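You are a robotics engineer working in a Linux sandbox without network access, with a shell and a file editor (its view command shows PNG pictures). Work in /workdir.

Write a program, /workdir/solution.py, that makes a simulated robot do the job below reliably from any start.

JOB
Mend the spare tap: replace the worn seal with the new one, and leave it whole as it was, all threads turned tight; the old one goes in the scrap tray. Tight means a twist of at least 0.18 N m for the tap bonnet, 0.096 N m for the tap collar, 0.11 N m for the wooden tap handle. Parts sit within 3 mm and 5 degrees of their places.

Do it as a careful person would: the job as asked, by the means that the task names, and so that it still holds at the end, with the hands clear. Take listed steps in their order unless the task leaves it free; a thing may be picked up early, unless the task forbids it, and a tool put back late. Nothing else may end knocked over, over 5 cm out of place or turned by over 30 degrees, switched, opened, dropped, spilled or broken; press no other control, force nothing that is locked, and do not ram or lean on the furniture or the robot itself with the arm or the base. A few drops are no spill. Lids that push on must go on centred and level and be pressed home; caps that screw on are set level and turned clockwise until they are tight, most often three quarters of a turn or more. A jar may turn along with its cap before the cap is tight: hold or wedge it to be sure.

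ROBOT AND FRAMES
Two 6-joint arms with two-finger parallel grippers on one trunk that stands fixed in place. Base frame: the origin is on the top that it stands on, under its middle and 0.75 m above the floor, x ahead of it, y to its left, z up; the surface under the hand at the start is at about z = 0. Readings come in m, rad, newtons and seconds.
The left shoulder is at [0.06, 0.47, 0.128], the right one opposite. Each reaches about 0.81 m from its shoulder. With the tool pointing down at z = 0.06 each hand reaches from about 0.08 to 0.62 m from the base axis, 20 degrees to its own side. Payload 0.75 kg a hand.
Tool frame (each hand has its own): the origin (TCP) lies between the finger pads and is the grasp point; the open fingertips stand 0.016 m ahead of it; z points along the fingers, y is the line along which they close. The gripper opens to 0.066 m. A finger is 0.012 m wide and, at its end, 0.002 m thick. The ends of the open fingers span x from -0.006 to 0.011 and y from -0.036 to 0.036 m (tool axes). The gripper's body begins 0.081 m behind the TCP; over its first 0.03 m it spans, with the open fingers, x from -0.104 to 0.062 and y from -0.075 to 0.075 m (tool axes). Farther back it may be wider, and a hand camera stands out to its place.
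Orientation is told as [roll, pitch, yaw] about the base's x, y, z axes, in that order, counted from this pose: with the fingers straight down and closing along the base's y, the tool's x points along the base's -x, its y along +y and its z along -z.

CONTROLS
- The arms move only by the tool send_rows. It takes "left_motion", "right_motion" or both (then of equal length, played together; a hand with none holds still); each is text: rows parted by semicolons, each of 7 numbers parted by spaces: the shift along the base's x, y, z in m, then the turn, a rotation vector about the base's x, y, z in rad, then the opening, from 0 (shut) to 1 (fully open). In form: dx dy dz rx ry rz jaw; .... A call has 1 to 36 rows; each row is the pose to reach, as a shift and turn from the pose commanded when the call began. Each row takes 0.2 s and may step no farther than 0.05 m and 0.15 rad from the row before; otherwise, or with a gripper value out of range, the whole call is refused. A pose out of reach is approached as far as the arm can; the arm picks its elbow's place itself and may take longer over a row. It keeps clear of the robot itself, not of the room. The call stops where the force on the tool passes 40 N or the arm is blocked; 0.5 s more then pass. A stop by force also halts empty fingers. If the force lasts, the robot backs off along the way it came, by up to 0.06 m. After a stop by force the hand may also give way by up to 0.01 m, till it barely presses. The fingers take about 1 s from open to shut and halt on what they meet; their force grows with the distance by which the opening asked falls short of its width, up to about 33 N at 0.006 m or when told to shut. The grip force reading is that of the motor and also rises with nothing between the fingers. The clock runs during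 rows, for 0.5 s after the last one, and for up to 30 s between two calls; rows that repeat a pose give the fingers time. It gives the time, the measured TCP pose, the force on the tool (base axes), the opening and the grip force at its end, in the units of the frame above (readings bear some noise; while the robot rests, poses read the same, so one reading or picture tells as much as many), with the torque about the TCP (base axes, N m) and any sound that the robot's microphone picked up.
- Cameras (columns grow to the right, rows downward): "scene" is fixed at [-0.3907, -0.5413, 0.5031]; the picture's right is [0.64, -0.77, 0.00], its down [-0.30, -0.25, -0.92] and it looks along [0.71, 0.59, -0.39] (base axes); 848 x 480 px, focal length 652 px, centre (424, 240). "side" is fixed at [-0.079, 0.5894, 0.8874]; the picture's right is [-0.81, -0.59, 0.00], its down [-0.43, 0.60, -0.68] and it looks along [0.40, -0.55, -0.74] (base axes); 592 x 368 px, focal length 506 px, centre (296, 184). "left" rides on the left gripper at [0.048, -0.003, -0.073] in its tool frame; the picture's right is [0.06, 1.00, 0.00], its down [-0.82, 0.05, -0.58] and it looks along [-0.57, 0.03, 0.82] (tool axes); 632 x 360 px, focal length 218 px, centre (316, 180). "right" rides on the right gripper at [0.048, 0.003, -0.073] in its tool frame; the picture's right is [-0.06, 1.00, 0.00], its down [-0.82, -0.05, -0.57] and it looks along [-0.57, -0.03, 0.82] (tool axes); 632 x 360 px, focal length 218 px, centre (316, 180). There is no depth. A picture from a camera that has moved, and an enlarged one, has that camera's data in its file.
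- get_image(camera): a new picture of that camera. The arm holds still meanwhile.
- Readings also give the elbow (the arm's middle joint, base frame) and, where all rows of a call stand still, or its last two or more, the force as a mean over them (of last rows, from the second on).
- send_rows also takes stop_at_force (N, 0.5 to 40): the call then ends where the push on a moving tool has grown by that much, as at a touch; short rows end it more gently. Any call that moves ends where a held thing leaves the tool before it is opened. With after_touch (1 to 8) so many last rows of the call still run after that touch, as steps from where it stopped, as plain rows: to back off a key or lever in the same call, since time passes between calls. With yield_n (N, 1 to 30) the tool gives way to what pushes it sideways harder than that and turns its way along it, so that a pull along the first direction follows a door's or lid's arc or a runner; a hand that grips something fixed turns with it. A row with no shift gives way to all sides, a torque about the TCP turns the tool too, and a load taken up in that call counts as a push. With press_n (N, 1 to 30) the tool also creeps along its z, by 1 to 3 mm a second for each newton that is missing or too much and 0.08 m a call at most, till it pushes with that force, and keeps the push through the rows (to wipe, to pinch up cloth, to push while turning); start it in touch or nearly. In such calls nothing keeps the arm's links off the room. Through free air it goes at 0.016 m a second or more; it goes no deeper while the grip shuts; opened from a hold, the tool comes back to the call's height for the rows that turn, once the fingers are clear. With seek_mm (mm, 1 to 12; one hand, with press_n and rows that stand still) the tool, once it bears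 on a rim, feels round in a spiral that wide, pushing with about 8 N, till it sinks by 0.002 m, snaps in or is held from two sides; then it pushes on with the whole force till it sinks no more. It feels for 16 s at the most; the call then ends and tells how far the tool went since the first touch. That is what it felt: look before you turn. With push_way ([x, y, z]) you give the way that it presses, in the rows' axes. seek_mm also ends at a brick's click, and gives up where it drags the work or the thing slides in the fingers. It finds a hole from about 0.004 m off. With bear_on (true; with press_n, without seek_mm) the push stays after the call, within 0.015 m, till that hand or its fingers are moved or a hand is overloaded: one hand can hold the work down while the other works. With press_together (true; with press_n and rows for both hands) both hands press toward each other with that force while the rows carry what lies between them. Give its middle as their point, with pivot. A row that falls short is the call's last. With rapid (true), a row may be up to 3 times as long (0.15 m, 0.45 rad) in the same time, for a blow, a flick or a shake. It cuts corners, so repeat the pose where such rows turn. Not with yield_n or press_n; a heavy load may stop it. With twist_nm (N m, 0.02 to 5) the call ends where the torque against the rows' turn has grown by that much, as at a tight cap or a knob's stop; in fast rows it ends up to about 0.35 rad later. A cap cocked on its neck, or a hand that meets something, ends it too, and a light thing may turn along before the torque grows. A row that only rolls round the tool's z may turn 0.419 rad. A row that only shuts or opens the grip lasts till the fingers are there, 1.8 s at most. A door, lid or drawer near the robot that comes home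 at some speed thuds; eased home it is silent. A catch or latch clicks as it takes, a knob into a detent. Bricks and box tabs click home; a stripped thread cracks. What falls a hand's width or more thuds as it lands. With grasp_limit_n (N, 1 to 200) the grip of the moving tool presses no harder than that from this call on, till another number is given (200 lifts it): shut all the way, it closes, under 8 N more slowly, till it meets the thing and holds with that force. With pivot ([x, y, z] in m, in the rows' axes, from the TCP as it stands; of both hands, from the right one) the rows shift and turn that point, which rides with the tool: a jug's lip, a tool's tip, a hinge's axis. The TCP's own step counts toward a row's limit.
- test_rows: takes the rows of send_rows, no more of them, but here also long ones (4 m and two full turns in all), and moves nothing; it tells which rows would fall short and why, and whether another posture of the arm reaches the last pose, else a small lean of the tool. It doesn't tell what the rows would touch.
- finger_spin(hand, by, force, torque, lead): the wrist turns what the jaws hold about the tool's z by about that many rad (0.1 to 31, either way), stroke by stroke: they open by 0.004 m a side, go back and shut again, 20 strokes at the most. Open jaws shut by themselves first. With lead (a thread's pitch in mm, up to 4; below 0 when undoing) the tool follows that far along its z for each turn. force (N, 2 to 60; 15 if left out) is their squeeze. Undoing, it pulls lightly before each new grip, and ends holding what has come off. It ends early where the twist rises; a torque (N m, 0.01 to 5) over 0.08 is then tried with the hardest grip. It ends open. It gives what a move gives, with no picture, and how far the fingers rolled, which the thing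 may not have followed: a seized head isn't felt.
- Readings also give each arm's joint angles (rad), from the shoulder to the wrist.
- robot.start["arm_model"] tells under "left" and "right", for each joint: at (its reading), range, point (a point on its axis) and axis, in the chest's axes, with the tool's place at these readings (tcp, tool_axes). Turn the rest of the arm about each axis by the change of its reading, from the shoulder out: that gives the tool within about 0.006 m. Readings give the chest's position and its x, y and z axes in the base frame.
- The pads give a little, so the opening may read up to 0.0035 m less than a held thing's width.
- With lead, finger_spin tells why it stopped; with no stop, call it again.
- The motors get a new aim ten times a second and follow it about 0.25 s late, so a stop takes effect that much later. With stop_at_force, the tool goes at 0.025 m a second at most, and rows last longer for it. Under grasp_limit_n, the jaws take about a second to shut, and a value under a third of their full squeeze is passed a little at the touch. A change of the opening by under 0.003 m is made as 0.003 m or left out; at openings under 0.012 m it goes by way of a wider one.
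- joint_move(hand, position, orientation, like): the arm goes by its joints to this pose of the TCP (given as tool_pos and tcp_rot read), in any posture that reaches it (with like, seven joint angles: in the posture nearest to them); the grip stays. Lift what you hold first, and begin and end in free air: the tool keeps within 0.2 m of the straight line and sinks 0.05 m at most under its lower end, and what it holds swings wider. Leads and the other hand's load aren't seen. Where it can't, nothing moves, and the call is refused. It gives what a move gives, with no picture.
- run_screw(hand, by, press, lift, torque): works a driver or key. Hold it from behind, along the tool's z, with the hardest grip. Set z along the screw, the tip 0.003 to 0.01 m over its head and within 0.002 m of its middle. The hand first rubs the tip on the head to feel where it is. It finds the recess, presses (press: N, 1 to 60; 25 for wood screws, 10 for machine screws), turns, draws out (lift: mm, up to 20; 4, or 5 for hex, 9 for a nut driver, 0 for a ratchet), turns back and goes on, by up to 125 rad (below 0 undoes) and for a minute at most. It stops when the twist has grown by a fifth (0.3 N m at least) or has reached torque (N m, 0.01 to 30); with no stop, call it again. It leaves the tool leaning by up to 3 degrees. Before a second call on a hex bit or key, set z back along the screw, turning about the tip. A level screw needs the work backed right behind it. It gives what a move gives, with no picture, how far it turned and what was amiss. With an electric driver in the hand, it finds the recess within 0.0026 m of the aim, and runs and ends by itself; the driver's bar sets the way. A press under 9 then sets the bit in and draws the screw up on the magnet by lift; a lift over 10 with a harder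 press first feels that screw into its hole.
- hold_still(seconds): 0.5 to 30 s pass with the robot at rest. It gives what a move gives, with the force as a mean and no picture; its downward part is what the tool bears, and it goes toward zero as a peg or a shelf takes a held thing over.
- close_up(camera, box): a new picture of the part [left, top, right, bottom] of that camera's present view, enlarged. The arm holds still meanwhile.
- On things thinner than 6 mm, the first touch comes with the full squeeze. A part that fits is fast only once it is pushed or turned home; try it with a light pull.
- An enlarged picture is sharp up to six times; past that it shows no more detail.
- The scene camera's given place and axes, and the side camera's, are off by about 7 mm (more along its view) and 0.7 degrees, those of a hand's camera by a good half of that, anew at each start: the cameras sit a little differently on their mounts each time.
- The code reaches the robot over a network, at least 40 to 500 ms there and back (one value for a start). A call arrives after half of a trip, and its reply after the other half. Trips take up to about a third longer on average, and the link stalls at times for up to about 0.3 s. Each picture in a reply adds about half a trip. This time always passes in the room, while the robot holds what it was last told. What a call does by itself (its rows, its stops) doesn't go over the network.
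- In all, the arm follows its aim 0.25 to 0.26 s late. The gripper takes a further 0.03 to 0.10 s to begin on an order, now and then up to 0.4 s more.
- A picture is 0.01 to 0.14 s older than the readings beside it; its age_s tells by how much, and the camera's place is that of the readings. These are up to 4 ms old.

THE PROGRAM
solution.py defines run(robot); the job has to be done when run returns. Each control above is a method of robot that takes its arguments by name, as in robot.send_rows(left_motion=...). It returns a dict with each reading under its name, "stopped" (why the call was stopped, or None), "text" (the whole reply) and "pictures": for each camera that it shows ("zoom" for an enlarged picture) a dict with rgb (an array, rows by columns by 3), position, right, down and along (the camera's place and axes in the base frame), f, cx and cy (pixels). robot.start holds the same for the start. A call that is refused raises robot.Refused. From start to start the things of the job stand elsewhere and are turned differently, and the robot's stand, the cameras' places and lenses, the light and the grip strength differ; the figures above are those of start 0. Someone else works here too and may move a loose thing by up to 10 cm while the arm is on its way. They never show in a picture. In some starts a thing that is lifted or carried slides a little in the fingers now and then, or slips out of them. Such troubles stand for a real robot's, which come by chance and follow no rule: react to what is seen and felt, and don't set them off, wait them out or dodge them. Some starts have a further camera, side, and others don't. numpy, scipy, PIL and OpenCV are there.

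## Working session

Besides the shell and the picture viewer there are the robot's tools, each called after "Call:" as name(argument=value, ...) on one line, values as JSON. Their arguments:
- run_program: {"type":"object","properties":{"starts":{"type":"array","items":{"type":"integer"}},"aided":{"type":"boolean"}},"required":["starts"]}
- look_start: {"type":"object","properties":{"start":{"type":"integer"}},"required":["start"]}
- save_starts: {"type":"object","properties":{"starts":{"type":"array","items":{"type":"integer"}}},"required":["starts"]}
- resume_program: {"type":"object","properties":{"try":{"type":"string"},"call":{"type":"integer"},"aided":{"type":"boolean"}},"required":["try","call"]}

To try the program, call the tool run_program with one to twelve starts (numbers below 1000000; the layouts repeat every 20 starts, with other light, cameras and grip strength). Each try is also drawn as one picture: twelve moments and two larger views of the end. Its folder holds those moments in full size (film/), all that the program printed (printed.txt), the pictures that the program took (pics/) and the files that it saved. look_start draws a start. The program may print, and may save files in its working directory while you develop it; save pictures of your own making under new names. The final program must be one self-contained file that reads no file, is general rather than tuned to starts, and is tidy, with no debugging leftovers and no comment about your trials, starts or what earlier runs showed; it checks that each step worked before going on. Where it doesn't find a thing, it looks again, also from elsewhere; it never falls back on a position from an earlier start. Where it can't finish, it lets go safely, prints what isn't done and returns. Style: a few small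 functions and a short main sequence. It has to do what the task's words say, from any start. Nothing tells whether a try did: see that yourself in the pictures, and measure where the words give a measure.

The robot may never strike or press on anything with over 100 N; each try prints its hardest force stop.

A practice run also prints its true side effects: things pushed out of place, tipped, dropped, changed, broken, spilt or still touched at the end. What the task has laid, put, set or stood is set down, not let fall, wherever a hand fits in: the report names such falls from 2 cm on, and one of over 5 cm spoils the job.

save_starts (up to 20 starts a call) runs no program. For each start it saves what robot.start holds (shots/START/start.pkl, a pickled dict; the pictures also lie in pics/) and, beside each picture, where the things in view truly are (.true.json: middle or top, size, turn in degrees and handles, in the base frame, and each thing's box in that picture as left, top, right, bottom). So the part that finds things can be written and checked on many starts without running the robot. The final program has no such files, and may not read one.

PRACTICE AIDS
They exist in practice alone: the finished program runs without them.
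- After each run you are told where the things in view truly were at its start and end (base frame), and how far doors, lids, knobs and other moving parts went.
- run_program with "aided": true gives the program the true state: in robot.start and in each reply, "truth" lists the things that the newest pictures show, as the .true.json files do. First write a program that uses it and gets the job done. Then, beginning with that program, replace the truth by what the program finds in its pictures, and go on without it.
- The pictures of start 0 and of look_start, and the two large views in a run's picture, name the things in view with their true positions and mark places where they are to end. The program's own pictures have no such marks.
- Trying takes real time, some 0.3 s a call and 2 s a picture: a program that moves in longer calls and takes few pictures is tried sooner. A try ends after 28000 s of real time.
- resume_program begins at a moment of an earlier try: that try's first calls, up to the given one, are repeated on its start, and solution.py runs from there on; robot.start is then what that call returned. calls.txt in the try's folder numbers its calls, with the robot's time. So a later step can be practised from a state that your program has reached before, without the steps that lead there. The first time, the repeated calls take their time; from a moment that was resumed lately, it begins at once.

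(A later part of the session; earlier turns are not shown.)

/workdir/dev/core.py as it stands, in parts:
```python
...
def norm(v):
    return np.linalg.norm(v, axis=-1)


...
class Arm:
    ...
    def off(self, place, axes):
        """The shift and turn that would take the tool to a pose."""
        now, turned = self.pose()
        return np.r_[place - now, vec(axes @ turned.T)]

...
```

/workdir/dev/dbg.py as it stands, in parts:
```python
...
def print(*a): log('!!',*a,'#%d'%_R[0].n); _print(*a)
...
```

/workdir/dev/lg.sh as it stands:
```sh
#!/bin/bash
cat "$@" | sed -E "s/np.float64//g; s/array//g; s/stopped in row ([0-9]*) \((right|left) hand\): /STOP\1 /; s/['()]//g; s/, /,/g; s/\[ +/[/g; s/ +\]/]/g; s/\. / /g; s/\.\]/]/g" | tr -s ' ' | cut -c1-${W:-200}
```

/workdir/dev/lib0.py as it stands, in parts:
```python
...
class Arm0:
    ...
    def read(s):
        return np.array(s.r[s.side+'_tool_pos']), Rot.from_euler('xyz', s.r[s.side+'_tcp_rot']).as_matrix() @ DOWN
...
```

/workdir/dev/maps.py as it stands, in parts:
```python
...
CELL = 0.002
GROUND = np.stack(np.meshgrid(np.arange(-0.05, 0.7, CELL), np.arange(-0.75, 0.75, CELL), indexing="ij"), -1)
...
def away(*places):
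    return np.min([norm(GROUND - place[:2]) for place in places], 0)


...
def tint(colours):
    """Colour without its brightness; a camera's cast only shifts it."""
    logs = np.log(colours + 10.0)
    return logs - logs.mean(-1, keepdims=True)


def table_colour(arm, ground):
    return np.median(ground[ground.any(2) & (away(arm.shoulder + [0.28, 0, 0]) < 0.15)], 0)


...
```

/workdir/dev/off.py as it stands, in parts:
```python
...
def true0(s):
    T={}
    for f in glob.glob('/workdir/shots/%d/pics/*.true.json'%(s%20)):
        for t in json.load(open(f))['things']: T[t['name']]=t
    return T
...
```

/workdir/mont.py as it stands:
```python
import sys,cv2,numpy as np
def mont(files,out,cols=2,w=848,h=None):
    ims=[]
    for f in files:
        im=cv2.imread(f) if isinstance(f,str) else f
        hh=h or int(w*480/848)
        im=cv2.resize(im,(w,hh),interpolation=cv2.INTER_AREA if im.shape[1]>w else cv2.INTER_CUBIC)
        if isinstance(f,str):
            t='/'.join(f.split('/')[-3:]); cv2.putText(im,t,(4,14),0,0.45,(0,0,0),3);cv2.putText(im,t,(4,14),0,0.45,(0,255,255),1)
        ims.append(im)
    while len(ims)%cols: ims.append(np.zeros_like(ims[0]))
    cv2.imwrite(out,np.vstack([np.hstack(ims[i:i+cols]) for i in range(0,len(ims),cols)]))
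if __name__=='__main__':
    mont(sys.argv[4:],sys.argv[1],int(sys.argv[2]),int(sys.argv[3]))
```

View /tmp/m.jpg

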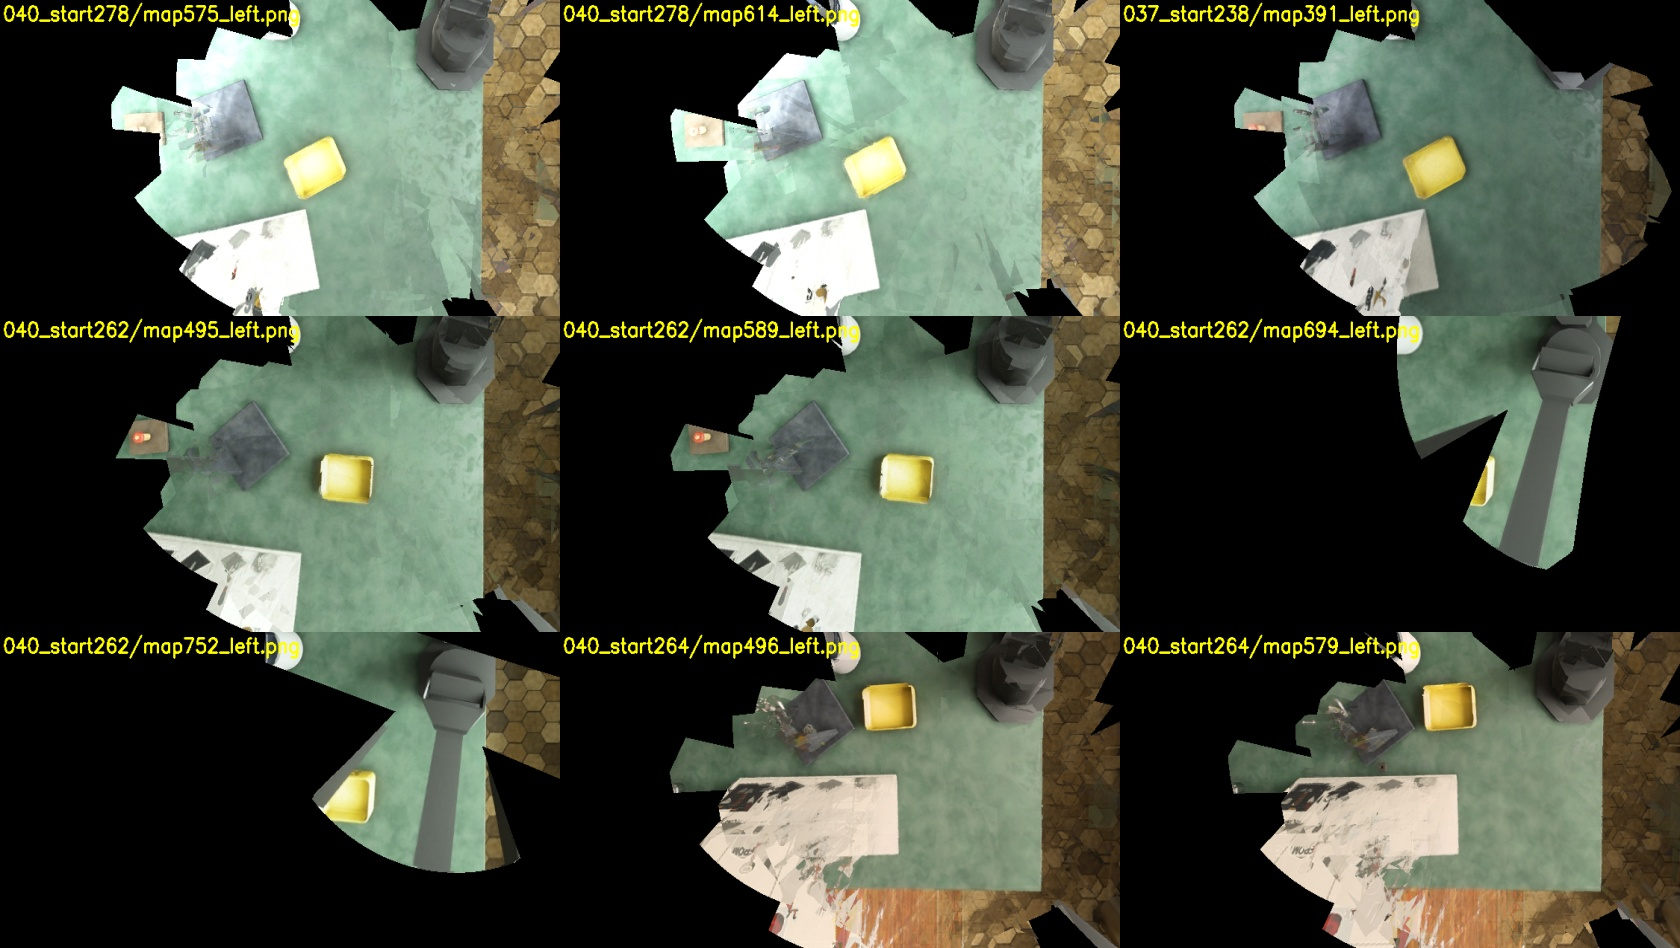

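```bash
cd /workdir; cat > /tmp/t8.py <<'EOF'
exec(open('/workdir/dev/off.py').read())
class A: pass
rows=[];done=set()
for f in sorted(glob.glob('/workdir/runs/0[34][0-9]_*/map*_left.png'),key=lambda f:int(f.split('map')[-1].split('_')[0])):
    d=f.split('/')[3]
    if d in done: continue
    done.add(d); s=int(d.split('start')[1]); arm=A(); arm.shoulder=np.array([.06,.47,.128]); g=cv2.imread(f)[...,::-1].copy(); tb=table_colour(arm,g)
    y=(tint(g)-tint(tb))@[.7,0,-.7]; c=np.array(true0(s)['scrap tray']['centre']); ok=[]
    for lv_ in (.6,.5,.42,.35,.3,.25,.2,.15):
        P=cv2.findContours(cv2.dilate((y>lv_).astype(np.uint8),np.ones((3,3))),cv2.RETR_EXTERNAL,cv2.CHAIN_APPROX_SIMPLE)[0]; r='.'
        for box in map(cv2.minAreaRect,sorted(P,key=cv2.contourArea,reverse=True)):
            if np.allclose(np.sort(box[1])*CELL,[.108,.138],atol=.025):
                r='+' if norm(GROUND[0,0]+CELL*np.array(box[0][::-1])-c[:2])<.025 else 'X'; break
        ok.append(r)
    rows.append((np.median(y[away(c)<.05]),d,tb,''.join(ok)))
rows.sort(key=lambda r:r[0]); print(len(rows))
for r in rows:
    if r[3]!='+'*8 and (r[3][2]!='+' or 'X' in r[3] or r[0]<.5): print(round(r[0],2),*r[1:])
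print(np.percentile([r[0] for r in rows],[0,5,50,100]),np.percentile([r[2][1] for r in rows],[0,5,50,95,100]))
EOF
python3 /tmp/t8.py; W=150 dev/lg.sh runs/040_start262/log.txt | awk '{if(match($0,/#[0-9]+/)) n=substr($0,RSTART+1,RLENGTH-1)+0} n>=535&&n<=668' | grep -v -E ' stance | sweep<|standing' | cut -c1-150 | head -50
```

```text
 slide<lift_off<pick #535 p [256.9 -81.4 169.1] t [9.2 -25.9] gap 21.1 F [-1.4 1.5 -3.1] T -0.03 q6 0.03 
 slide<lift_off<pick #536 p [259.1 -80.6 173.8] t [9.5 -26.3] gap 21.1 F [1.5 -3.3 -0.6] T -0.02 q6 0.03 
 slide<lift_off<pick #537 p [259.9 -80.3 178.2] t [9.5 -26.2] gap 21.1 F [-1.5 2.8 -2.4] T -0.01 q6 0.03 
 slide<lift_off<pick #538 p [258.5 -80.4 182.4] t [9.4 -26] gap 21.1 F [-1.1 4.5 -2.6] T -0.02 q6 0.03 
 slide<lift_off<pick #539 p [257 -80.4 182.5] t [9.2 -26] gap 21.1 F [0 0.2 0.6] T 0.0 q6 0.02 
 slide<lift_off<pick #540 p [257 -80.3 182.2] t [9.1 -25.9] gap 21.1 F [-0.2 1.4 1.4] T 0.01 q6 0.02 
 slide<lift_off<pick #541 p [257.1 -80.5 181] t [9.2 -26] gap 21.1 F [0.7 -0.5 1.7] T 0.02 q6 0.02 
 picked stand [267,-79,76] -142.0/0 new [248,-350,27] -85.0/0 worn [268,-79,164] -141.0/0
 follow<rise<travel #542 p [253.5 -72 186.5] t [8.8 -25] gap 21.1 F [1.9 -6.6 1.3] T 0.01 q6 0.02 
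 follow<rise<travel #543 p [252.1 -67.3 198] t [9 -25.1] gap 21.1 F [0.7 -1.1 -2.1] T -0.01 q6 0.02 
 follow<travel<check_tray #544 p [141.4 231.5 228.6] t [0.4 -2.5] gap 21.1 F [1.6 -2.3 1.2] T 0.0 q6 0.02 
!! FAULT [any,-9.970542669567387e-05] to tap 0.357 z 0.211
!! worn seal: the fingers are empty #546
 grip<let_go<let_go #547 p [227.4 287.1 206.3] t [0.2 0.4] gap 42.2 F [0.3 -1 1.2] T -0.01 q6 0.04 
 follow<travel<home #548 p [229.9 284.4 317] t [-0.2 0.5] gap 42.2 F [-2.7 1.6 -3.7] T -0.04 q6 0.02 
 follow<travel<home #549 p [309.8 462 321] t [-0.1 -0.1] gap 42.2 F [-1.1 -0.3 -2.3] T -0.01 q6 0.05 
 follow<travel<home #550 p [285.5 470.7 322] t [0.5 -0.1] gap 42.2 F [2.7 -0.5 2.4] T -0.02 q6 0.03 
 grip<sweep<take_stock #551 p [285 471 321.8] t [0.5 0.1] gap 66.0 F [2.3 0.3 2.2] T -0.03 q6 0.03 
 overlook<find_tap<take_stock #586 p [149.8 52.7 304.2] t [23.9 -26.6] gap 66.0 F [0.1 2.4 -0.6] T 0.04 q6 0.35 
 overlook<find_tap<take_stock #588 p [257.1 79.8 311.2] t [-2.3 -37.1] gap 66.0 F [-1.7 2.3 -2.9] T 0.06 q6 -0.27 
 fit v077 find_tap [256.7 -80.7 2.7] d [-0.3 1.2 0.6] s 0.44 tool [44.6 -35.1 342] 
 fit v079 find_tap [256.7 -81.1 -4.5] d [-0.4 0.9 -6.6] s 0.33 tool [48.3 -37.3 347.8] 
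 fit v081 find_tap [256.7 -81 107.7] d [0 -0.2 -7] s 0.38 tool [-13.8 -5 260.1] 
 stock 0 [0.2567 -0.0807 0.0027] facing -146 stand [267,-79,76] -142.0/0 worn [-701,1032,-747] -171.0/180
 follow<travel<home #590 p [177.5 241.5 323.9] t [-0.5 -0.5] gap 66.0 F [1.8 -2.4 2.7] T -0.01 q6 -0.02 
 follow<travel<home #591 p [303.5 465.4 318.5] t [-0.9 0.4] gap 66.0 F [-2.1 0.5 -2.4] T 0.03 q6 0.04 
 follow<travel<home #592 p [286.3 470.2 322.4] t [0.4 0.1] gap 66.0 F [2.8 0.1 2.4] T 0.03 q6 0.04 
 follow<travel<home #593 p [280.2 469.8 320.1] t [0.3 0] gap 66.0 F [2.9 0.2 2.6] T 0.03 q6 0.03 
 overlook<find_loose<locate #594 p [172 314.3 308.7] t [19.4 -8] gap 66.0 F [0.8 -2.1 2.6] T 0.04 q6 0.43 
 overlook<find_loose<locate #596 p [228.4 360.4 308.7] t [9.5 -20] gap 66.0 F [-1.7 -0.5 -1.9] T 0.03 q6 -0.36 
 overlook<find_loose<locate #598 p [155 302.7 312.4] t [-9.8 23.1] gap 66.0 F [-1.3 1.5 -3.5] T -0.01 q6 0.20 left hand out of reach,approached as far
 overlook<find_loose<locate #600 p [172.3 312 310.4] t [-13.7 21.6] gap 66.0 F [-1.8 1.2 -1.7] T -0.04 q6 0.07 left hand out of reach,approached as fa
 overlook<find_loose<locate #602 p [238.7 568.7 304.7] t [12.1 21.3] gap 66.0 F [1.5 0.3 2.5] T 0.04 q6 0.52 
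 overlook<find_loose<locate #604 p [188.3 634.2 309] t [23 10.3] gap 66.0 F [-0.2 -1.5 -3.2] T 0.03 q6 -0.36 
 overlook<find_loose<locate #606 p [221.3 299.2 307.1] t [24 -5.2] gap 66.0 F [-0.9 1.3 -1.6] T 0.02 q6 0.43 
 overlook<find_loose<locate #608 p [289.3 355.2 313.1] t [14.1 -22.3] gap 66.0 F [-1.2 -0.2 -3] T 0.04 q6 -0.33 
 overlook<find_loose<locate #610 p [-22.4 640.2 313.8] t [-0.2 -12.2] gap 66.0 F [0.6 -1.9 -2.1] T 0.02 q6 0.34 
 overlook<find_loose<locate #612 p [-99 594.8 310.3] t [11.1 -0.2] gap 66.0 F [1.9 -1.3 -3.8] T 0.03 q6 -0.21 
 overlook<find_loose<locate #614 p [5.5 477.6 314] t [10.9 -0.6] gap 66.0 F [0.4 0.2 1.7] T -0.03 q6 0.59 left hand out of reach,approached as far as 
 overlook<find_loose<locate #616 p [9.4 475.4 312.7] t [10.6 -0.4] gap 66.0 F [-1.3 0.2 1.6] T -0.02 q6 0.61 left hand out of reach,approached as far 
 overlook<find_loose<locate #618 p [10.1 474.2 311.3] t [10.9 -0.9] gap 66.0 F [-0.6 0.3 1] T 0.0 q6 0.61 left hand out of reach,approached as far as 
 overlook<find_loose<locate #620 p [11.4 473 311.3] t [10.6 -1.1] gap 66.0 F [-1.2 -1 1.7] T -0.02 q6 0.61 left hand out of reach,approached as far as
!! worn seal: the hand cannot get there #653
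 grip<let_go<let_go #654 p [12.4 472.8 310.5] t [10.5 -1.5] gap 41.9 F [-0.2 -0.8 0.2] T -0.01 q6 0.63 
 follow<travel<home #655 p [-92 481 313.5] t [5.7 -1] gap 41.9 F [1.1 -0.5 -3.2] T 0.01 q6 0.33 left hand out of reach,approached as far as the arm ca
 follow<travel<home #656 p [27.4 475.6 316.5] t [5.1 -0.3] gap 41.9 F [-1.2 -0.3 2] T 0.0 q6 1.29 left hand out of reach,approached as far as the arm 
 follow<travel<home #657 p [29.1 475.4 316] t [4.9 -0.3] gap 41.9 F [-1.4 -0.2 1.6] T 0.01 q6 1.30 left hand out of reach,approached as far as the arm
 follow<travel<home #658 p [30.6 475.2 315] t [4.7 -0.3] gap 41.9 F [-1.1 0 2.6] T 0.04 q6 1.32 left hand out of reach,approached as far as the arm ca
 follow<travel<home #659 p [32 475.6 314.3] t [4.6 -0.4] gap 41.9 F [-1.3 -0.9 2.8] T -0.01 q6 1.34 left hand out of reach,approached as far as the ar
 grip<sweep<take_stock #660 p [32.5 475.7 314.3] t [4.6 -0.5] gap 66.0 F [-1 0.8 1.1] T 0.03 q6 1.36 Traceback (most recent call last):
  File "/tmp/t8.py", line 8, in <module>
    y=(tint(g)-tint(tb))@[.7,0,-.7]; c=np.array(true0(s)['scrap tray']['centre']); ok=[]
                                                ~~~~~~~~^^^^^^^^^^^^^^
KeyError: 'scrap tray'
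```

```bash
cd /workdir; sed -i "s/c=np.array(true0(s)\['scrap tray'\]\['centre'\])/c=np.array(true0(s)['tap scrap']['top'])/" /tmp/t8.py; python3 /tmp/t8.py;  W=170 dev/lg.sh runs/040_start273/log.txt | awk '/== mount_handle/{f=1} f' | grep -v -E ' stance | sweep<|standing|overlook|find_tap|slide<|settle<' | cut -c1-170 | sed -n 8,52p
```

```text
65
0.24 040_start278 [156. 187. 164.] .X.+++++
0.26 040_start266 [144. 174. 145.] .XXX++++
0.29 032_start127 [191. 230. 207.] .XX+++++
0.37 036_start210 [139. 167. 145.] +++++++.
0.47 040_start262 [146. 179. 151.] +X+++++.
0.48 039_start240 [136. 153. 128.] +++++++.
0.54 040_start267 [143. 170. 149.] +X+++++.
0.56 040_start287 [163. 193. 163.] +X+++++.
0.58 039_start247 [134. 155. 124.] +X+++++.
[0.2405 0.342  0.5952 0.8368] [ 89.  110.4 147.  182.6 230. ]
 follow<travel<inspect #1318 p [456 -490.2 129.1] t [0.5 0] gap 64.1 F [1 -0.9 2.1] T 0.0 q6 0.02 
 fit v1214 inspect [500.5 -492.3 -2.5] d [0.5 0.3 -0.9] s 0.74 tool [-43.6 -0.2 131.9] 
 inspect<approach<pick #1321 p [453.3 -489.8 68.1] t [-0 0.1] gap 64.1 F [0.4 -0.2 0.9] T 0.02 q6 0.02 
 approach<pick<pick #1326 p [500.4 -492.7 37.2] t [-0.1 -0.1] gap 64.1 F [-3.4 -0.1 0] T 0.0 q6 0.03 
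 grip<clasp<pick #1327 p [501.5 -492.9 37.3] t [-0 -0] gap 39.1 F [-1.4 -0.8 0.6] T 0.01 q6 0.03 
 fit v1217 centre [500.3 -492.6 -2] d [-0.2 -0.3 0.3] s 0.71 tool [3.9 -0.1 38.5] 
 grip<clasp<pick #1332 p [503.8 -492.5 36.4] t [0.8 -0.2] gap 20.3 F [1.1 -0.4 -0.2] T -0.04 q6 0.03 
 relax<clasp<pick #1333 p [503.7 -492.5 36.4] t [0.8 -0.2] gap 20.3 F [-1.3 0.6 -0.3] T -0.01 q6 0.03 
 picked stand [173,-86,76] -58.0/0 handle [506,-489,60] -9.0/1
 follow<rise<travel #1340 p [512 -493.8 206.2] t [-0 -0.2] gap 20.3 F [-0.5 -1 -1.8] T 0.0 q6 0.02 
 follow<travel<lower_on #1341 p [312.3 -482.9 222.1] t [1.6 -0.2] gap 20.5 F [2.6 0.4 0.6] T -0.02 q6 0.03 
!! FAULT [any,-0.007225815121144685] to tap 0.365 z 0.220
!! handle: the fingers are empty #1343
 grip<let_go<let_go #1344 p [260.4 -413.7 221] t [1.3 -0.1] gap 63.5 F [2 0.3 1.5] T 0.03 q6 -0.00 
 follow<travel<home #1345 p [278.6 -468.6 318.9] t [0.2 0.2] gap 63.5 F [-1.4 0.7 -3.3] T 0.01 q6 0.03 
 grip<sweep<take_stock #1346 p [278.7 -468.6 319] t [0.2 0.2] gap 63.5 F [-1 -0.6 -2.9] T 0.03 q6 0.03 
 stock 4 [0.1704 -0.0892 -0.0007] facing -58 stand [173,-86,76] -58.0/0 handle [340,-409,13] -33.0/86
 follow<travel<home #1385 p [94.2 -224.8 319.3] t [0.6 -0.9] gap 63.5 F [-0.6 -1.9 -2.2] T 0.01 q6 0.05 
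 follow<travel<home #1386 p [297.9 -466.5 320.1] t [-0.7 0.1] gap 63.5 F [-1.2 0.2 -1.5] T 0.0 q6 0.03 
 follow<travel<home #1387 p [285.8 -469.3 322.1] t [0.4 0.1] gap 63.5 F [1.8 0.1 2.6] T 0.0 q6 0.03 
 grip<inspect<approach #1393 p [249.8 -403.1 310.3] t [13 -7.1] gap 63.5 F [-0.8 -1.2 -0.7] T 0.0 q6 0.34 
 follow<travel<inspect #1394 p [232.1 -433.6 202.8] t [24.6 26.7] gap 63.5 F [0 1 1.3] T -0.06 q6 -1.38 
 follow<travel<inspect #1395 p [235.7 -439.1 160.7] t [26.4 26] gap 63.5 F [-0.2 -0.1 2.2] T 0.03 q6 -1.52 
 follow<travel<inspect #1396 p [293.7 -388.7 71.7] t [27.2 25.7] gap 63.5 F [0.5 -0.2 1.3] T 0.05 q6 -1.65 
 fit v1276 inspect [299 -444.7 9] d [-0.4 -1 -2.5] s 0.83 tool [67.4 -42.7 24.4] 
 inspect<approach<pick #1399 p [327.3 -412.9 51.3] t [26.6 25.7] gap 63.5 F [-1.4 0.6 0] T 0.03 q6 -1.92 
 fit v1278 inspect [299.3 -444.8 8.1] d [0.3 -0 -0.9] s 0.79 tool [60.2 -3.6 5.8] 
 grip<clasp<pick #1411 p [349.1 -398.4 25.1] t [26.6 25.2] gap 38.5 F [-2.4 0.6 -0.2] T 0.01 q6 -2.13 
 fit v1279 centre [299.8 -444.5 8.2] d [0.5 0.3 0.1] s 0.78 tool [63.1 -0.2 -32.2] 
 grip<clasp<pick #1415 p [349.7 -396.6 24.1] t [27.2 25.2] gap 28.3 F [1.8 -1.3 0.7] T 0.04 q6 -2.17 
 relax<clasp<pick #1416 p [349.3 -396.7 24.2] t [27.1 25] gap 28.3 F [1.3 -1.2 -0.8] T 0.03 q6 -2.17 
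 picked stand [173,-86,76] -58.0/0 handle [340,-409,24] -32.0/86
 follow<rise<cheapest #1421 p [297.1 -449.1 125] t [27 25.3] gap 28.3 F [0.1 0.1 -3] T -0.03 q6 -1.59 
 follow<rise<cheapest #1422 p [295.3 -451.3 202.6] t [26.9 25] gap 28.3 F [1 0.9 -2.9] T -0.07 q6 -1.35 
 follow<travel<set_down #1428 p [309.8 -458.1 212.3] t [0.6 -2.9] gap 28.3 F [-2.9 -0.1 -2.9] T 0.0 q6 0.02 
 follow<travel<set_down #1429 p [311.2 -486.4 210.2] t [0.4 -0.2] gap 28.3 F [0.3 -0.3 1.4] T -0.01 q6 0.03 
 follow<travel<set_down #1430 p [435 -542.7 203.9] t [32.3 32.2] gap 28.3 F [-3.1 1.9 1.8] T 0.01 q6 -2.63 
 follow<travel<set_down #1431 p [435.5 -546.6 139.7] t [32.3 32.1] gap 28.3 F [-0.7 1 1.4] T 0.05 q6 -2.82 STOP5 the arm was blocked forearm on somethi
!! handle: the arm was blocked forearm on something outside #1431
 follow<rise<cheapest #1432 p [428.1 -539.7 140.2] t [30 34.1] gap 28.3 F [-1.6 0 1] T 0.05 q6 -2.85 STOP3 the arm was blocked forearm on somethi
!! handle: the arm was blocked forearm on something outside #1432
 follow<rise<cheapest #1433 p [421.2 -532.9 139.3] t [27.9 36.1] gap 28.3 F [0.8 -0.8 -1.2] T 0.06 q6 -2.88 STOP3 the arm was blocked forearm on somethi
!! handle: the arm was blocked forearm on something outside #1433
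 follow<rise<cheapest #1434 p [415.3 -527.7 138.9] t [26 37.5] gap 28.3 F [1.2 -0.7 -0.3] T 0.08 q6 -2.90 STOP3 the arm was blocked forearm on somethi
!! handle: the arm was blocked forearm on something outside #1434
```

```bash
cd /workdir; wc -l dev/*.py; cat dev/final.sh dev/build.sh; cat dev/core.py
```

```text
  108 dev/ba.py
   33 dev/ba2.py
   44 dev/ba3.py
    7 dev/c.py
   93 dev/calib.py
  250 dev/core.py
  110 dev/dbg.py
   28 dev/exp.py
   24 dev/fault.py
  728 dev/job.py
   23 dev/lib0.py
  106 dev/maps.py
   15 dev/moves.py
   29 dev/near.py
   62 dev/off.py
    8 dev/res.py
   26 dev/stances.py
    9 dev/sv.py
   87 dev/vision.py
 1790 total
#!/bin/bash
cd /workdir; cat dev/core.py dev/vision.py dev/calib.py dev/maps.py dev/job.py > solution.py; python3 -c "import solution"; wc solution.py
#!/bin/bash
# build.sh [checkpoint file or -] [stop step] [extra py file]
cd /workdir; (cat dev/core.py dev/vision.py dev/calib.py dev/maps.py dev/job.py dev/dbg.py; [ -f "$1" ] && cat $1; [ -n "$2" ] && echo "STOP='$2'"; [ -f "$3" ] && cat $3) > solution.py; python3 -c "import solution"
"""Mend the spare tap: take it apart, scrap the worn seal, and build it up again on the new one.

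Each arm corrects its readings from its own pictures and finds the parts by fitting their outlines to enlarged ones.
The right arm works on the tap; the left one takes the worn seal to the tray. A step that fails is begun again after
a fresh look. Lengths are in m and angles in rad, except that shapes are given in mm.
"""
import itertools
from dataclasses import dataclass

import cv2
import numpy as np
from scipy.optimize import least_squares
from scipy.spatial.transform import Rotation

UP = np.array([0., 0., 1.])
STANDING, DOWN = np.eye(3), np.diag([-1., 1., -1.])     # axes of an upright part, and of a tool that points down
FINGERTIPS = np.array([0.0034, 0, 0.016])               # the point between the fingers' ends, in the tool's frame
SPAN = 0.066                                            # the full opening
JOINTS = [0, 1, 3, 4, 5, 6]                             # the joint readings that move
LAG = np.array([1.5, 11.5, 6.0]) / 1000                 # how far friction keeps the first three behind their command
LEAN = 0.014                                            # the lean of the hand that is put up with in fine moves


class Trouble(Exception):
    """A step did not work."""


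# Geometry

def rot(vector):
    return Rotation.from_rotvec(vector).as_matrix()


def vec(matrix):
    return Rotation.from_matrix(matrix).as_rotvec()


def norm(v):
    return np.linalg.norm(v, axis=-1)


def unit(v):
    return v / (norm(v)[..., None] + 1e-12)


def at(place, z):
    return np.array([place[0], place[1], z])


def heading(angle):
    return np.stack([np.cos(angle), np.sin(angle), 0 * angle], -1)


def upright(yaw):
    return rot(yaw * UP) @ DOWN


def camera_axes(picture):
    return Rotation.from_matrix(np.array([picture[k] for k in ("right", "down", "along")]).T).as_matrix()


class View:
    """A picture with its camera's pose. Those made by an arm also know the tool's pose and opening."""

    def __init__(self, picture, place=None, axes=None, tool=None, gap=SPAN):
        self.rgb, self.f, self.tool, self.gap = picture["rgb"], picture["f"], tool, gap
        self.centre = np.array([picture["cx"], picture["cy"]]) - 0.5
        self.place = np.array(picture["position"]) if place is None else place
        self.axes = camera_axes(picture) if axes is None else axes

    def pixel(self, points):
        seen = (points - self.place) @ self.axes
        return seen[..., :2] / np.maximum(seen[..., 2:], 1e-3) * self.f + self.centre

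    def scale(self, point):
        return self.f / ((point - self.place) @ self.axes[:, 2])

    def shows(self, points):
        """Which points lie in the picture and are not hidden by the fingers."""
        pixels, (place, axes) = self.pixel(points), self.tool
        eye, rays = (self.place - place) @ axes, (points - self.place) @ axes
        _, y, z = np.moveaxis(eye + rays * eye[0] / np.maximum(-rays[..., :1], eye[0]), -1, 0)
        hidden = (abs(y) > self.gap / 2) & (z < 0.035)
        return ((pixels > 0) & (pixels < np.array(self.rgb.shape[1::-1]) - 1)).all(-1) & ~hidden

    def box(self, points, margin):
        """The part of the picture that holds some points, with a margin in m around them."""
        size, pixels = np.array(self.rgb.shape[1::-1]), self.pixel(points)
        room = margin * self.scale(points)[:, None]
        low, high = (pixels - room).min(0), (pixels + room).max(0)
        half = size * np.clip(((high - low) / size).max() / 2, 1 / 12, 1 / 2)
        middle = np.clip((low + high) / 2, half, size - half)
        return [int(round(v)) for v in (*(middle - half), *(middle + half))]


class Arm:
    """One arm with its hand and camera. Poses are pairs of place and axes, corrected for the errors of the readings."""

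    def __init__(self, robot, side):
        self.robot, self.side, self.reply = robot, side, robot.start
        self.model = robot.start["arm_model"][side]
        self.chest = np.array(robot.start["chest position"])
        self.shoulder = self.chest + self.model["point"][1]
        self.sign = 1 if side == "right" else -1
        self.errors = np.zeros(13)      # of six joints, the camera's place and axes, and the sag of the wrist
        self.lead = np.zeros(3)         # how far the command of the first three joints is ahead of them
        self.aim, self.jaw, self.stopped = -UP, 1.0, ""
        self.picture = robot.start["pictures"][side]
        place, axes = self.reading()
        self.mount = axes.T @ (self.picture["position"] - place), axes.T @ camera_axes(self.picture)

    def get(self, name):
        return np.array(self.reply[f"{self.side}_{name}"])

    def reading(self):
        return self.get("tool_pos"), Rotation.from_euler("xyz", self.get("tcp_rot")).as_matrix() @ DOWN

    def jacobian(self):
        turn, shift, columns = np.eye(3), np.zeros(3), []
        change = self.get("joint angles") - self.model["at"]
        for k in JOINTS:
            axis, point = np.array(self.model["axis"][k]), self.chest + self.model["point"][k]
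            columns.append([*np.cross(turn @ axis, self.get("tool_pos") - turn @ point - shift), *turn @ axis])
            step = rot(axis * change[k])
            turn, shift = turn @ step, shift + turn @ (point - step @ point)
        return np.array(columns).T

    def corrected(self, place, axes, jacobian):
        sag = np.cross(UP, axes[:, 2]) @ jacobian[3:] * [0, 0, 0, 1, 1, 0]
        twist = jacobian @ (self.errors[:6] + self.errors[12] * sag)
        return place + twist[:3], rot(twist[3:]) @ axes

    def pose(self):
        return self.corrected(*self.reading(), self.jacobian())

    def camera(self, place, axes):
        return place + axes @ (self.mount[0] + self.errors[6:9]), axes @ self.mount[1] @ rot(self.errors[9:12])

    def view(self, picture, jacobian):
        axes = camera_axes(picture) @ self.mount[1].T
        tool = self.corrected(picture["position"] - axes @ self.mount[0], axes, jacobian)
        return View(picture, *self.camera(*tool), tool, self.get("finger_gap"))

    def look(self, points=None, margin=0.0):
        """A new view from the hand, enlarged round some points if they are given."""
        if points is None:
            picture = self.picture = self.robot.get_image(camera=self.side)["pictures"][self.side]
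        else:
            box = View(self.picture, *self.camera(*self.pose())).box(points, margin)
            picture = self.robot.close_up(camera=self.side, box=box)["pictures"]["zoom"]
        return self.view(picture, self.jacobian())

    def motion(self, rows):
        return {self.side + "_motion": "; ".join(" ".join(f"{v:.5f}" for v in (*row, self.jaw)) for row in rows)}

    def reaches(self, poses):
        """Whether the arm can follow some poses, turning the short way from each to the next."""
        rows = [np.zeros(6)]
        for pose in poses:
            row = self.off(*pose)
            rows.append(min(row, row - 2 * np.pi * np.r_[0, 0, 0, unit(row[3:])], key=lambda way: norm(way - rows[-1])))
        return "fall short" not in self.robot.test_rows(**self.motion(rows))["text"]

    def send(self, rows, **options):
        """Play rows of shift and turn and keep track of the command. An unasked stop or a lost grip is trouble."""
        place, angles = self.get("tool_pos"), self.get("joint angles")
        self.reply = self.robot.send_rows(**self.motion(rows), **options)
        self.stopped = self.reply["stopped"] or ""
        reset = "measured one" in self.stopped or "out of reach" in self.reply["text"]
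        self.aim = self.reading()[1][:, 2] if reset else rot(rows[-1][3:]) @ self.aim
        moved = (self.get("joint angles") - angles)[JOINTS[:3]]
        lead = self.lead + self.joint_steps(place + rows[-1][:3] - self.get("tool_pos"))
        sliding = np.clip(np.minimum(abs(moved), np.sign(moved) * (lead - self.lead + moved)) / 0.015, 0, 1)
        lead += sliding * (np.sign(moved) * LAG - lead)
        if "press_n" in options:
            lead = LAG * np.clip(moved / 0.01, -1, 1)
        self.lead = np.zeros(3) if self.stopped else np.clip(lead, -LAG - 0.01, LAG + 0.01)
        if self.stopped and "asked" not in self.stopped and "seek_mm" not in options:
            raise Trouble(self.stopped.split(": ", 1)[-1].split(";")[0])
        if self.jaw == 0 and not self.holds():
            raise Trouble("the fingers are empty")

    def holds(self):
        return self.jaw == 0 and self.get("finger_gap") > 0.012

    def blocked(self, way):
        return self.get("force") @ unit(way) < -18

    def grip(self, gap):
        self.jaw = gap / SPAN
        self.send([np.zeros(6)])

    def wrist(self):
        return self.get("joint angles")[6]

    def roll(self, to, pace=0.41, about=0.0, wait=0, **options):
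        """Roll the wrist to an angle, round a line that lies `about` off the TCP along the tool's x."""
        angle, offset = to - self.wrist(), about * self.pose()[1][:, 0]
        shares = np.r_[[0] * wait, np.linspace(0, 1, int(abs(angle) / pace) + 2)[1:]]
        try:
            self.send([np.r_[offset - rot(s * angle * self.aim) @ offset, s * angle * self.aim] for s in shares], **options)
        except self.robot.Refused:
            if pace < 0.15:
                raise
            self.roll(to, 0.149, about, min(wait, 1), **options)

    def joint_steps(self, shift):
        return np.linalg.lstsq(self.jacobian()[:3, :3], shift, rcond=0.02)[0]

    def shift(self, shift, turn=(0, 0, 0), pace=0.03, **options):
        twist = np.r_[shift, turn]
        count = int(max(norm(twist[:3]) / pace, norm(twist[3:]) / 0.14)) + 1
        self.send([twist * (k + 1) / count for k in range(count)], **options)

    def off(self, place, axes):
        """The shift and turn that would take the tool to a pose."""
        now, turned = self.pose()
        return np.r_[place - now, vec(axes @ turned.T)]

    def go(self, place, axes, **options):
        self.shift(*np.split(self.off(place, axes), 2), **options)

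    def nudge(self, twist, lean=LEAN):
        """A small step. The shoulder sticks most, so it rests where a slight lean of the hand does as well."""
        jacobian, weights = self.jacobian(), np.array([1, 1, 1, 0.01, 0.01, 0.01])
        steps = np.linalg.lstsq(jacobian * weights[:, None] * [1, 0, 1, 1, 1, 1], twist * weights, rcond=1e-4)[0]
        if norm((jacobian @ steps - twist)[3:5]) > lean:
            steps = np.linalg.lstsq(jacobian, twist, rcond=0.01)[0]
        way, share = np.sign(steps[:3]), np.minimum(abs(steps[:3]) / 0.003, 1)
        extra = way * np.maximum(LAG - way * self.lead, 0) * share - self.lead * (share < 0.01)
        self.shift(*np.split(0.8 * jacobian @ (steps + np.r_[extra, 0, 0, 0]), 2), pace=0.01)

    def relax(self):
        """Bring the command to where the arm is, so that it pushes on nothing."""
        self.shift(*np.split(-self.jacobian()[:, :3] @ self.lead, 2))

    def settle(self, place, axes, within):
        """Nudge the tool till it is at a pose and at rest, or bears on something."""
        before = self.off(place, axes)
        for _ in range(8):
            twist = self.off(place, axes)
            resting, before = abs(twist[2] - before[2]) < 2 * within + 0.001, twist
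            if resting and norm(twist[:3] * [1, 1, 0.6]) < within and norm(twist[3:5]) < 1.3 * LEAN:
                return
            if self.blocked(twist[:3]):
                return self.relax()
            self.nudge(twist)

    def bearing(self, place):
        return np.arctan2(place[1] - self.shoulder[1], place[0] - self.shoulder[0])
```

```bash
cd /workdir; cat dev/maps.py
```

```text
# Maps of the table

CELL = 0.002
GROUND = np.stack(np.meshgrid(np.arange(-0.05, 0.7, CELL), np.arange(-0.75, 0.75, CELL), indexing="ij"), -1)


def ground_map(views, z):
    """A picture from straight above of what lies at height z: the median of all views, black where unseen."""
    points, layers = np.dstack([GROUND, np.full(GROUND.shape[:2], z)]), []
    for view in views:
        rays = points - view.place
        seen = view.shows(points) & (norm(rays[..., :2]) < -1.4 * rays[..., 2])
        layers.append(np.where(seen[..., None], sample(view.rgb, view.pixel(points)), np.uint16(999)))
    layers = np.sort(layers, 0)
    count = (layers < 999).sum(0)
    return (np.take_along_axis(layers, count[None] // 2, 0)[0] * (count > 1)).astype(np.uint8)


def blurred(image, size):
    return cv2.GaussianBlur(image.astype(np.float32), (0, 0), size / CELL)


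def away(*places):
    return np.min([norm(GROUND - place[:2]) for place in places], 0)


def under(image, points):
    """What a map shows at some places."""
    return sample(image, (points[None, :, 1::-1] - GROUND[0, 0, ::-1]) / CELL)[0]


def peaks(score, count=1, apart=0.03):
    """The places of the highest values of a map, some way apart."""
    places = []
    for _ in range(count):
        places.append(at(GROUND.reshape(-1, 2)[score.argmax()], 0))
        score = np.where(away(places[-1]) > apart, score, -np.inf)
    return places


def tint(colours):
    """Colour without its brightness; a camera's cast only shifts it."""
    logs = np.log(colours + 10.0)
    return logs - logs.mean(-1, keepdims=True)


def table_colour(arm, ground):
    return np.median(ground[ground.any(2) & (away(arm.shoulder + [0.28, 0, 0]) < 0.15)], 0)


def bare(colours, table):
    return norm(tint(colours) - tint(table)) < 0.08


def clearance(arm, ground):
    """How far it is from each place to anything that is not bare table."""
    free = blurred(bare(ground, table_colour(arm, ground)) & ground.any(2), 0.003) > 0.5
    return cv2.distanceTransform(free.astype(np.uint8), cv2.DIST_L2, 5) * CELL


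def dark_plates(arm, ground):
    """Where the tap's stand may be: broad patches, no brighter than the table and neither green nor brown."""
    table = table_colour(arm, ground)
    plate = ground.any(2) & (norm(tint(ground) - tint(table) - [0.075, -0.12, 0.045]) < 0.07) & (ground[..., 1] < 1.4 * table[1])
    return peaks(blurred(plate & (away(arm.shoulder) > 0.13), 0.045) * (away(arm.shoulder) < 0.65), 3, 0.05)


def yellow_tray(arm, views):
    """The corners of the scrap tray, at the height of its floor."""
    ground = ground_map(views, 0.02)
    yellow = (tint(ground) - tint(table_colour(arm, ground))) @ [0.7, 0, -0.7] > 0.42
    patches = cv2.findContours(cv2.dilate(yellow.astype(np.uint8), np.ones((3, 3))), cv2.RETR_EXTERNAL, cv2.CHAIN_APPROX_SIMPLE)[0]
    for box in map(cv2.minAreaRect, sorted(patches, key=cv2.contourArea, reverse=True)):
        if np.allclose(np.sort(box[1]) * CELL, [0.108, 0.138], atol=0.025):
            return np.array([at(GROUND[0, 0] + CELL * corner[::-1], 0.004) for corner in cv2.boxPoints(box)])
    raise Trouble("the tray is not to be seen")


def leaflet(arm, ground):
    """Points on the leaflet, which leans back from the near edge of a wide patch that is not bare table."""
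    covered, found = np.where(bare(ground, table_colour(arm, ground)), -1.0, 1.0) * ground.any(2), []
    x, y = np.mgrid[-140:141, -140:141] * CELL
    for yaw in np.arange(-0.9, 0.9, 0.06):
        depth, side = x * np.cos(yaw) + y * np.sin(yaw), abs(y * np.cos(yaw) - x * np.sin(yaw))
        footprint = 2.0 * ((abs(depth - 0.05) < 0.05) & (side < 0.21)) - ((abs(depth - 0.035) < 0.065) & (side < 0.24))
        score = cv2.filter2D(covered, -1, footprint, borderType=cv2.BORDER_CONSTANT)
        found.append((score.max(), yaw, peaks(score)[0]))
    _, yaw, edge = max(found, key=lambda match: match[0])
    face = np.array([(z / 2, y, z) for y in np.linspace(-0.21, 0.21, 22) for z in np.linspace(0, 0.265, 13)])
    return edge + face @ rot(yaw * UP).T


def red_specks(views):
    """A map that is high at small red things, on the table or as high as a peg."""
    reds = [(ground_map(views, z) @ [1, -1.3, 0]).clip(0) for z in (0.008, 0.03)]
    return np.max([blurred(red, 0.005) - blurred(red, 0.025) for red in reds], 0)


def new_specks(before, after, size):
    """A map that is high at round things of about a size that one ground map shows and an earlier one does not."""
    old, new = (np.dstack([tint(ground), 0.4 * np.log(ground[..., 1:2] + 10.0)]) for ground in (before, after))
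    change = blurred(norm(new - old) * (blurred(before.any(2) & after.any(2), 0.004) > 0.99), size)
    xx, xy, yy = (cv2.Sobel(change, -1, *order) * (size / CELL) ** 2 for order in ((2, 0), (1, 1), (0, 2)))
    return np.tanh(4 * (-(xx + yy) / 2 - np.hypot((xx - yy) / 2, xy)))
```

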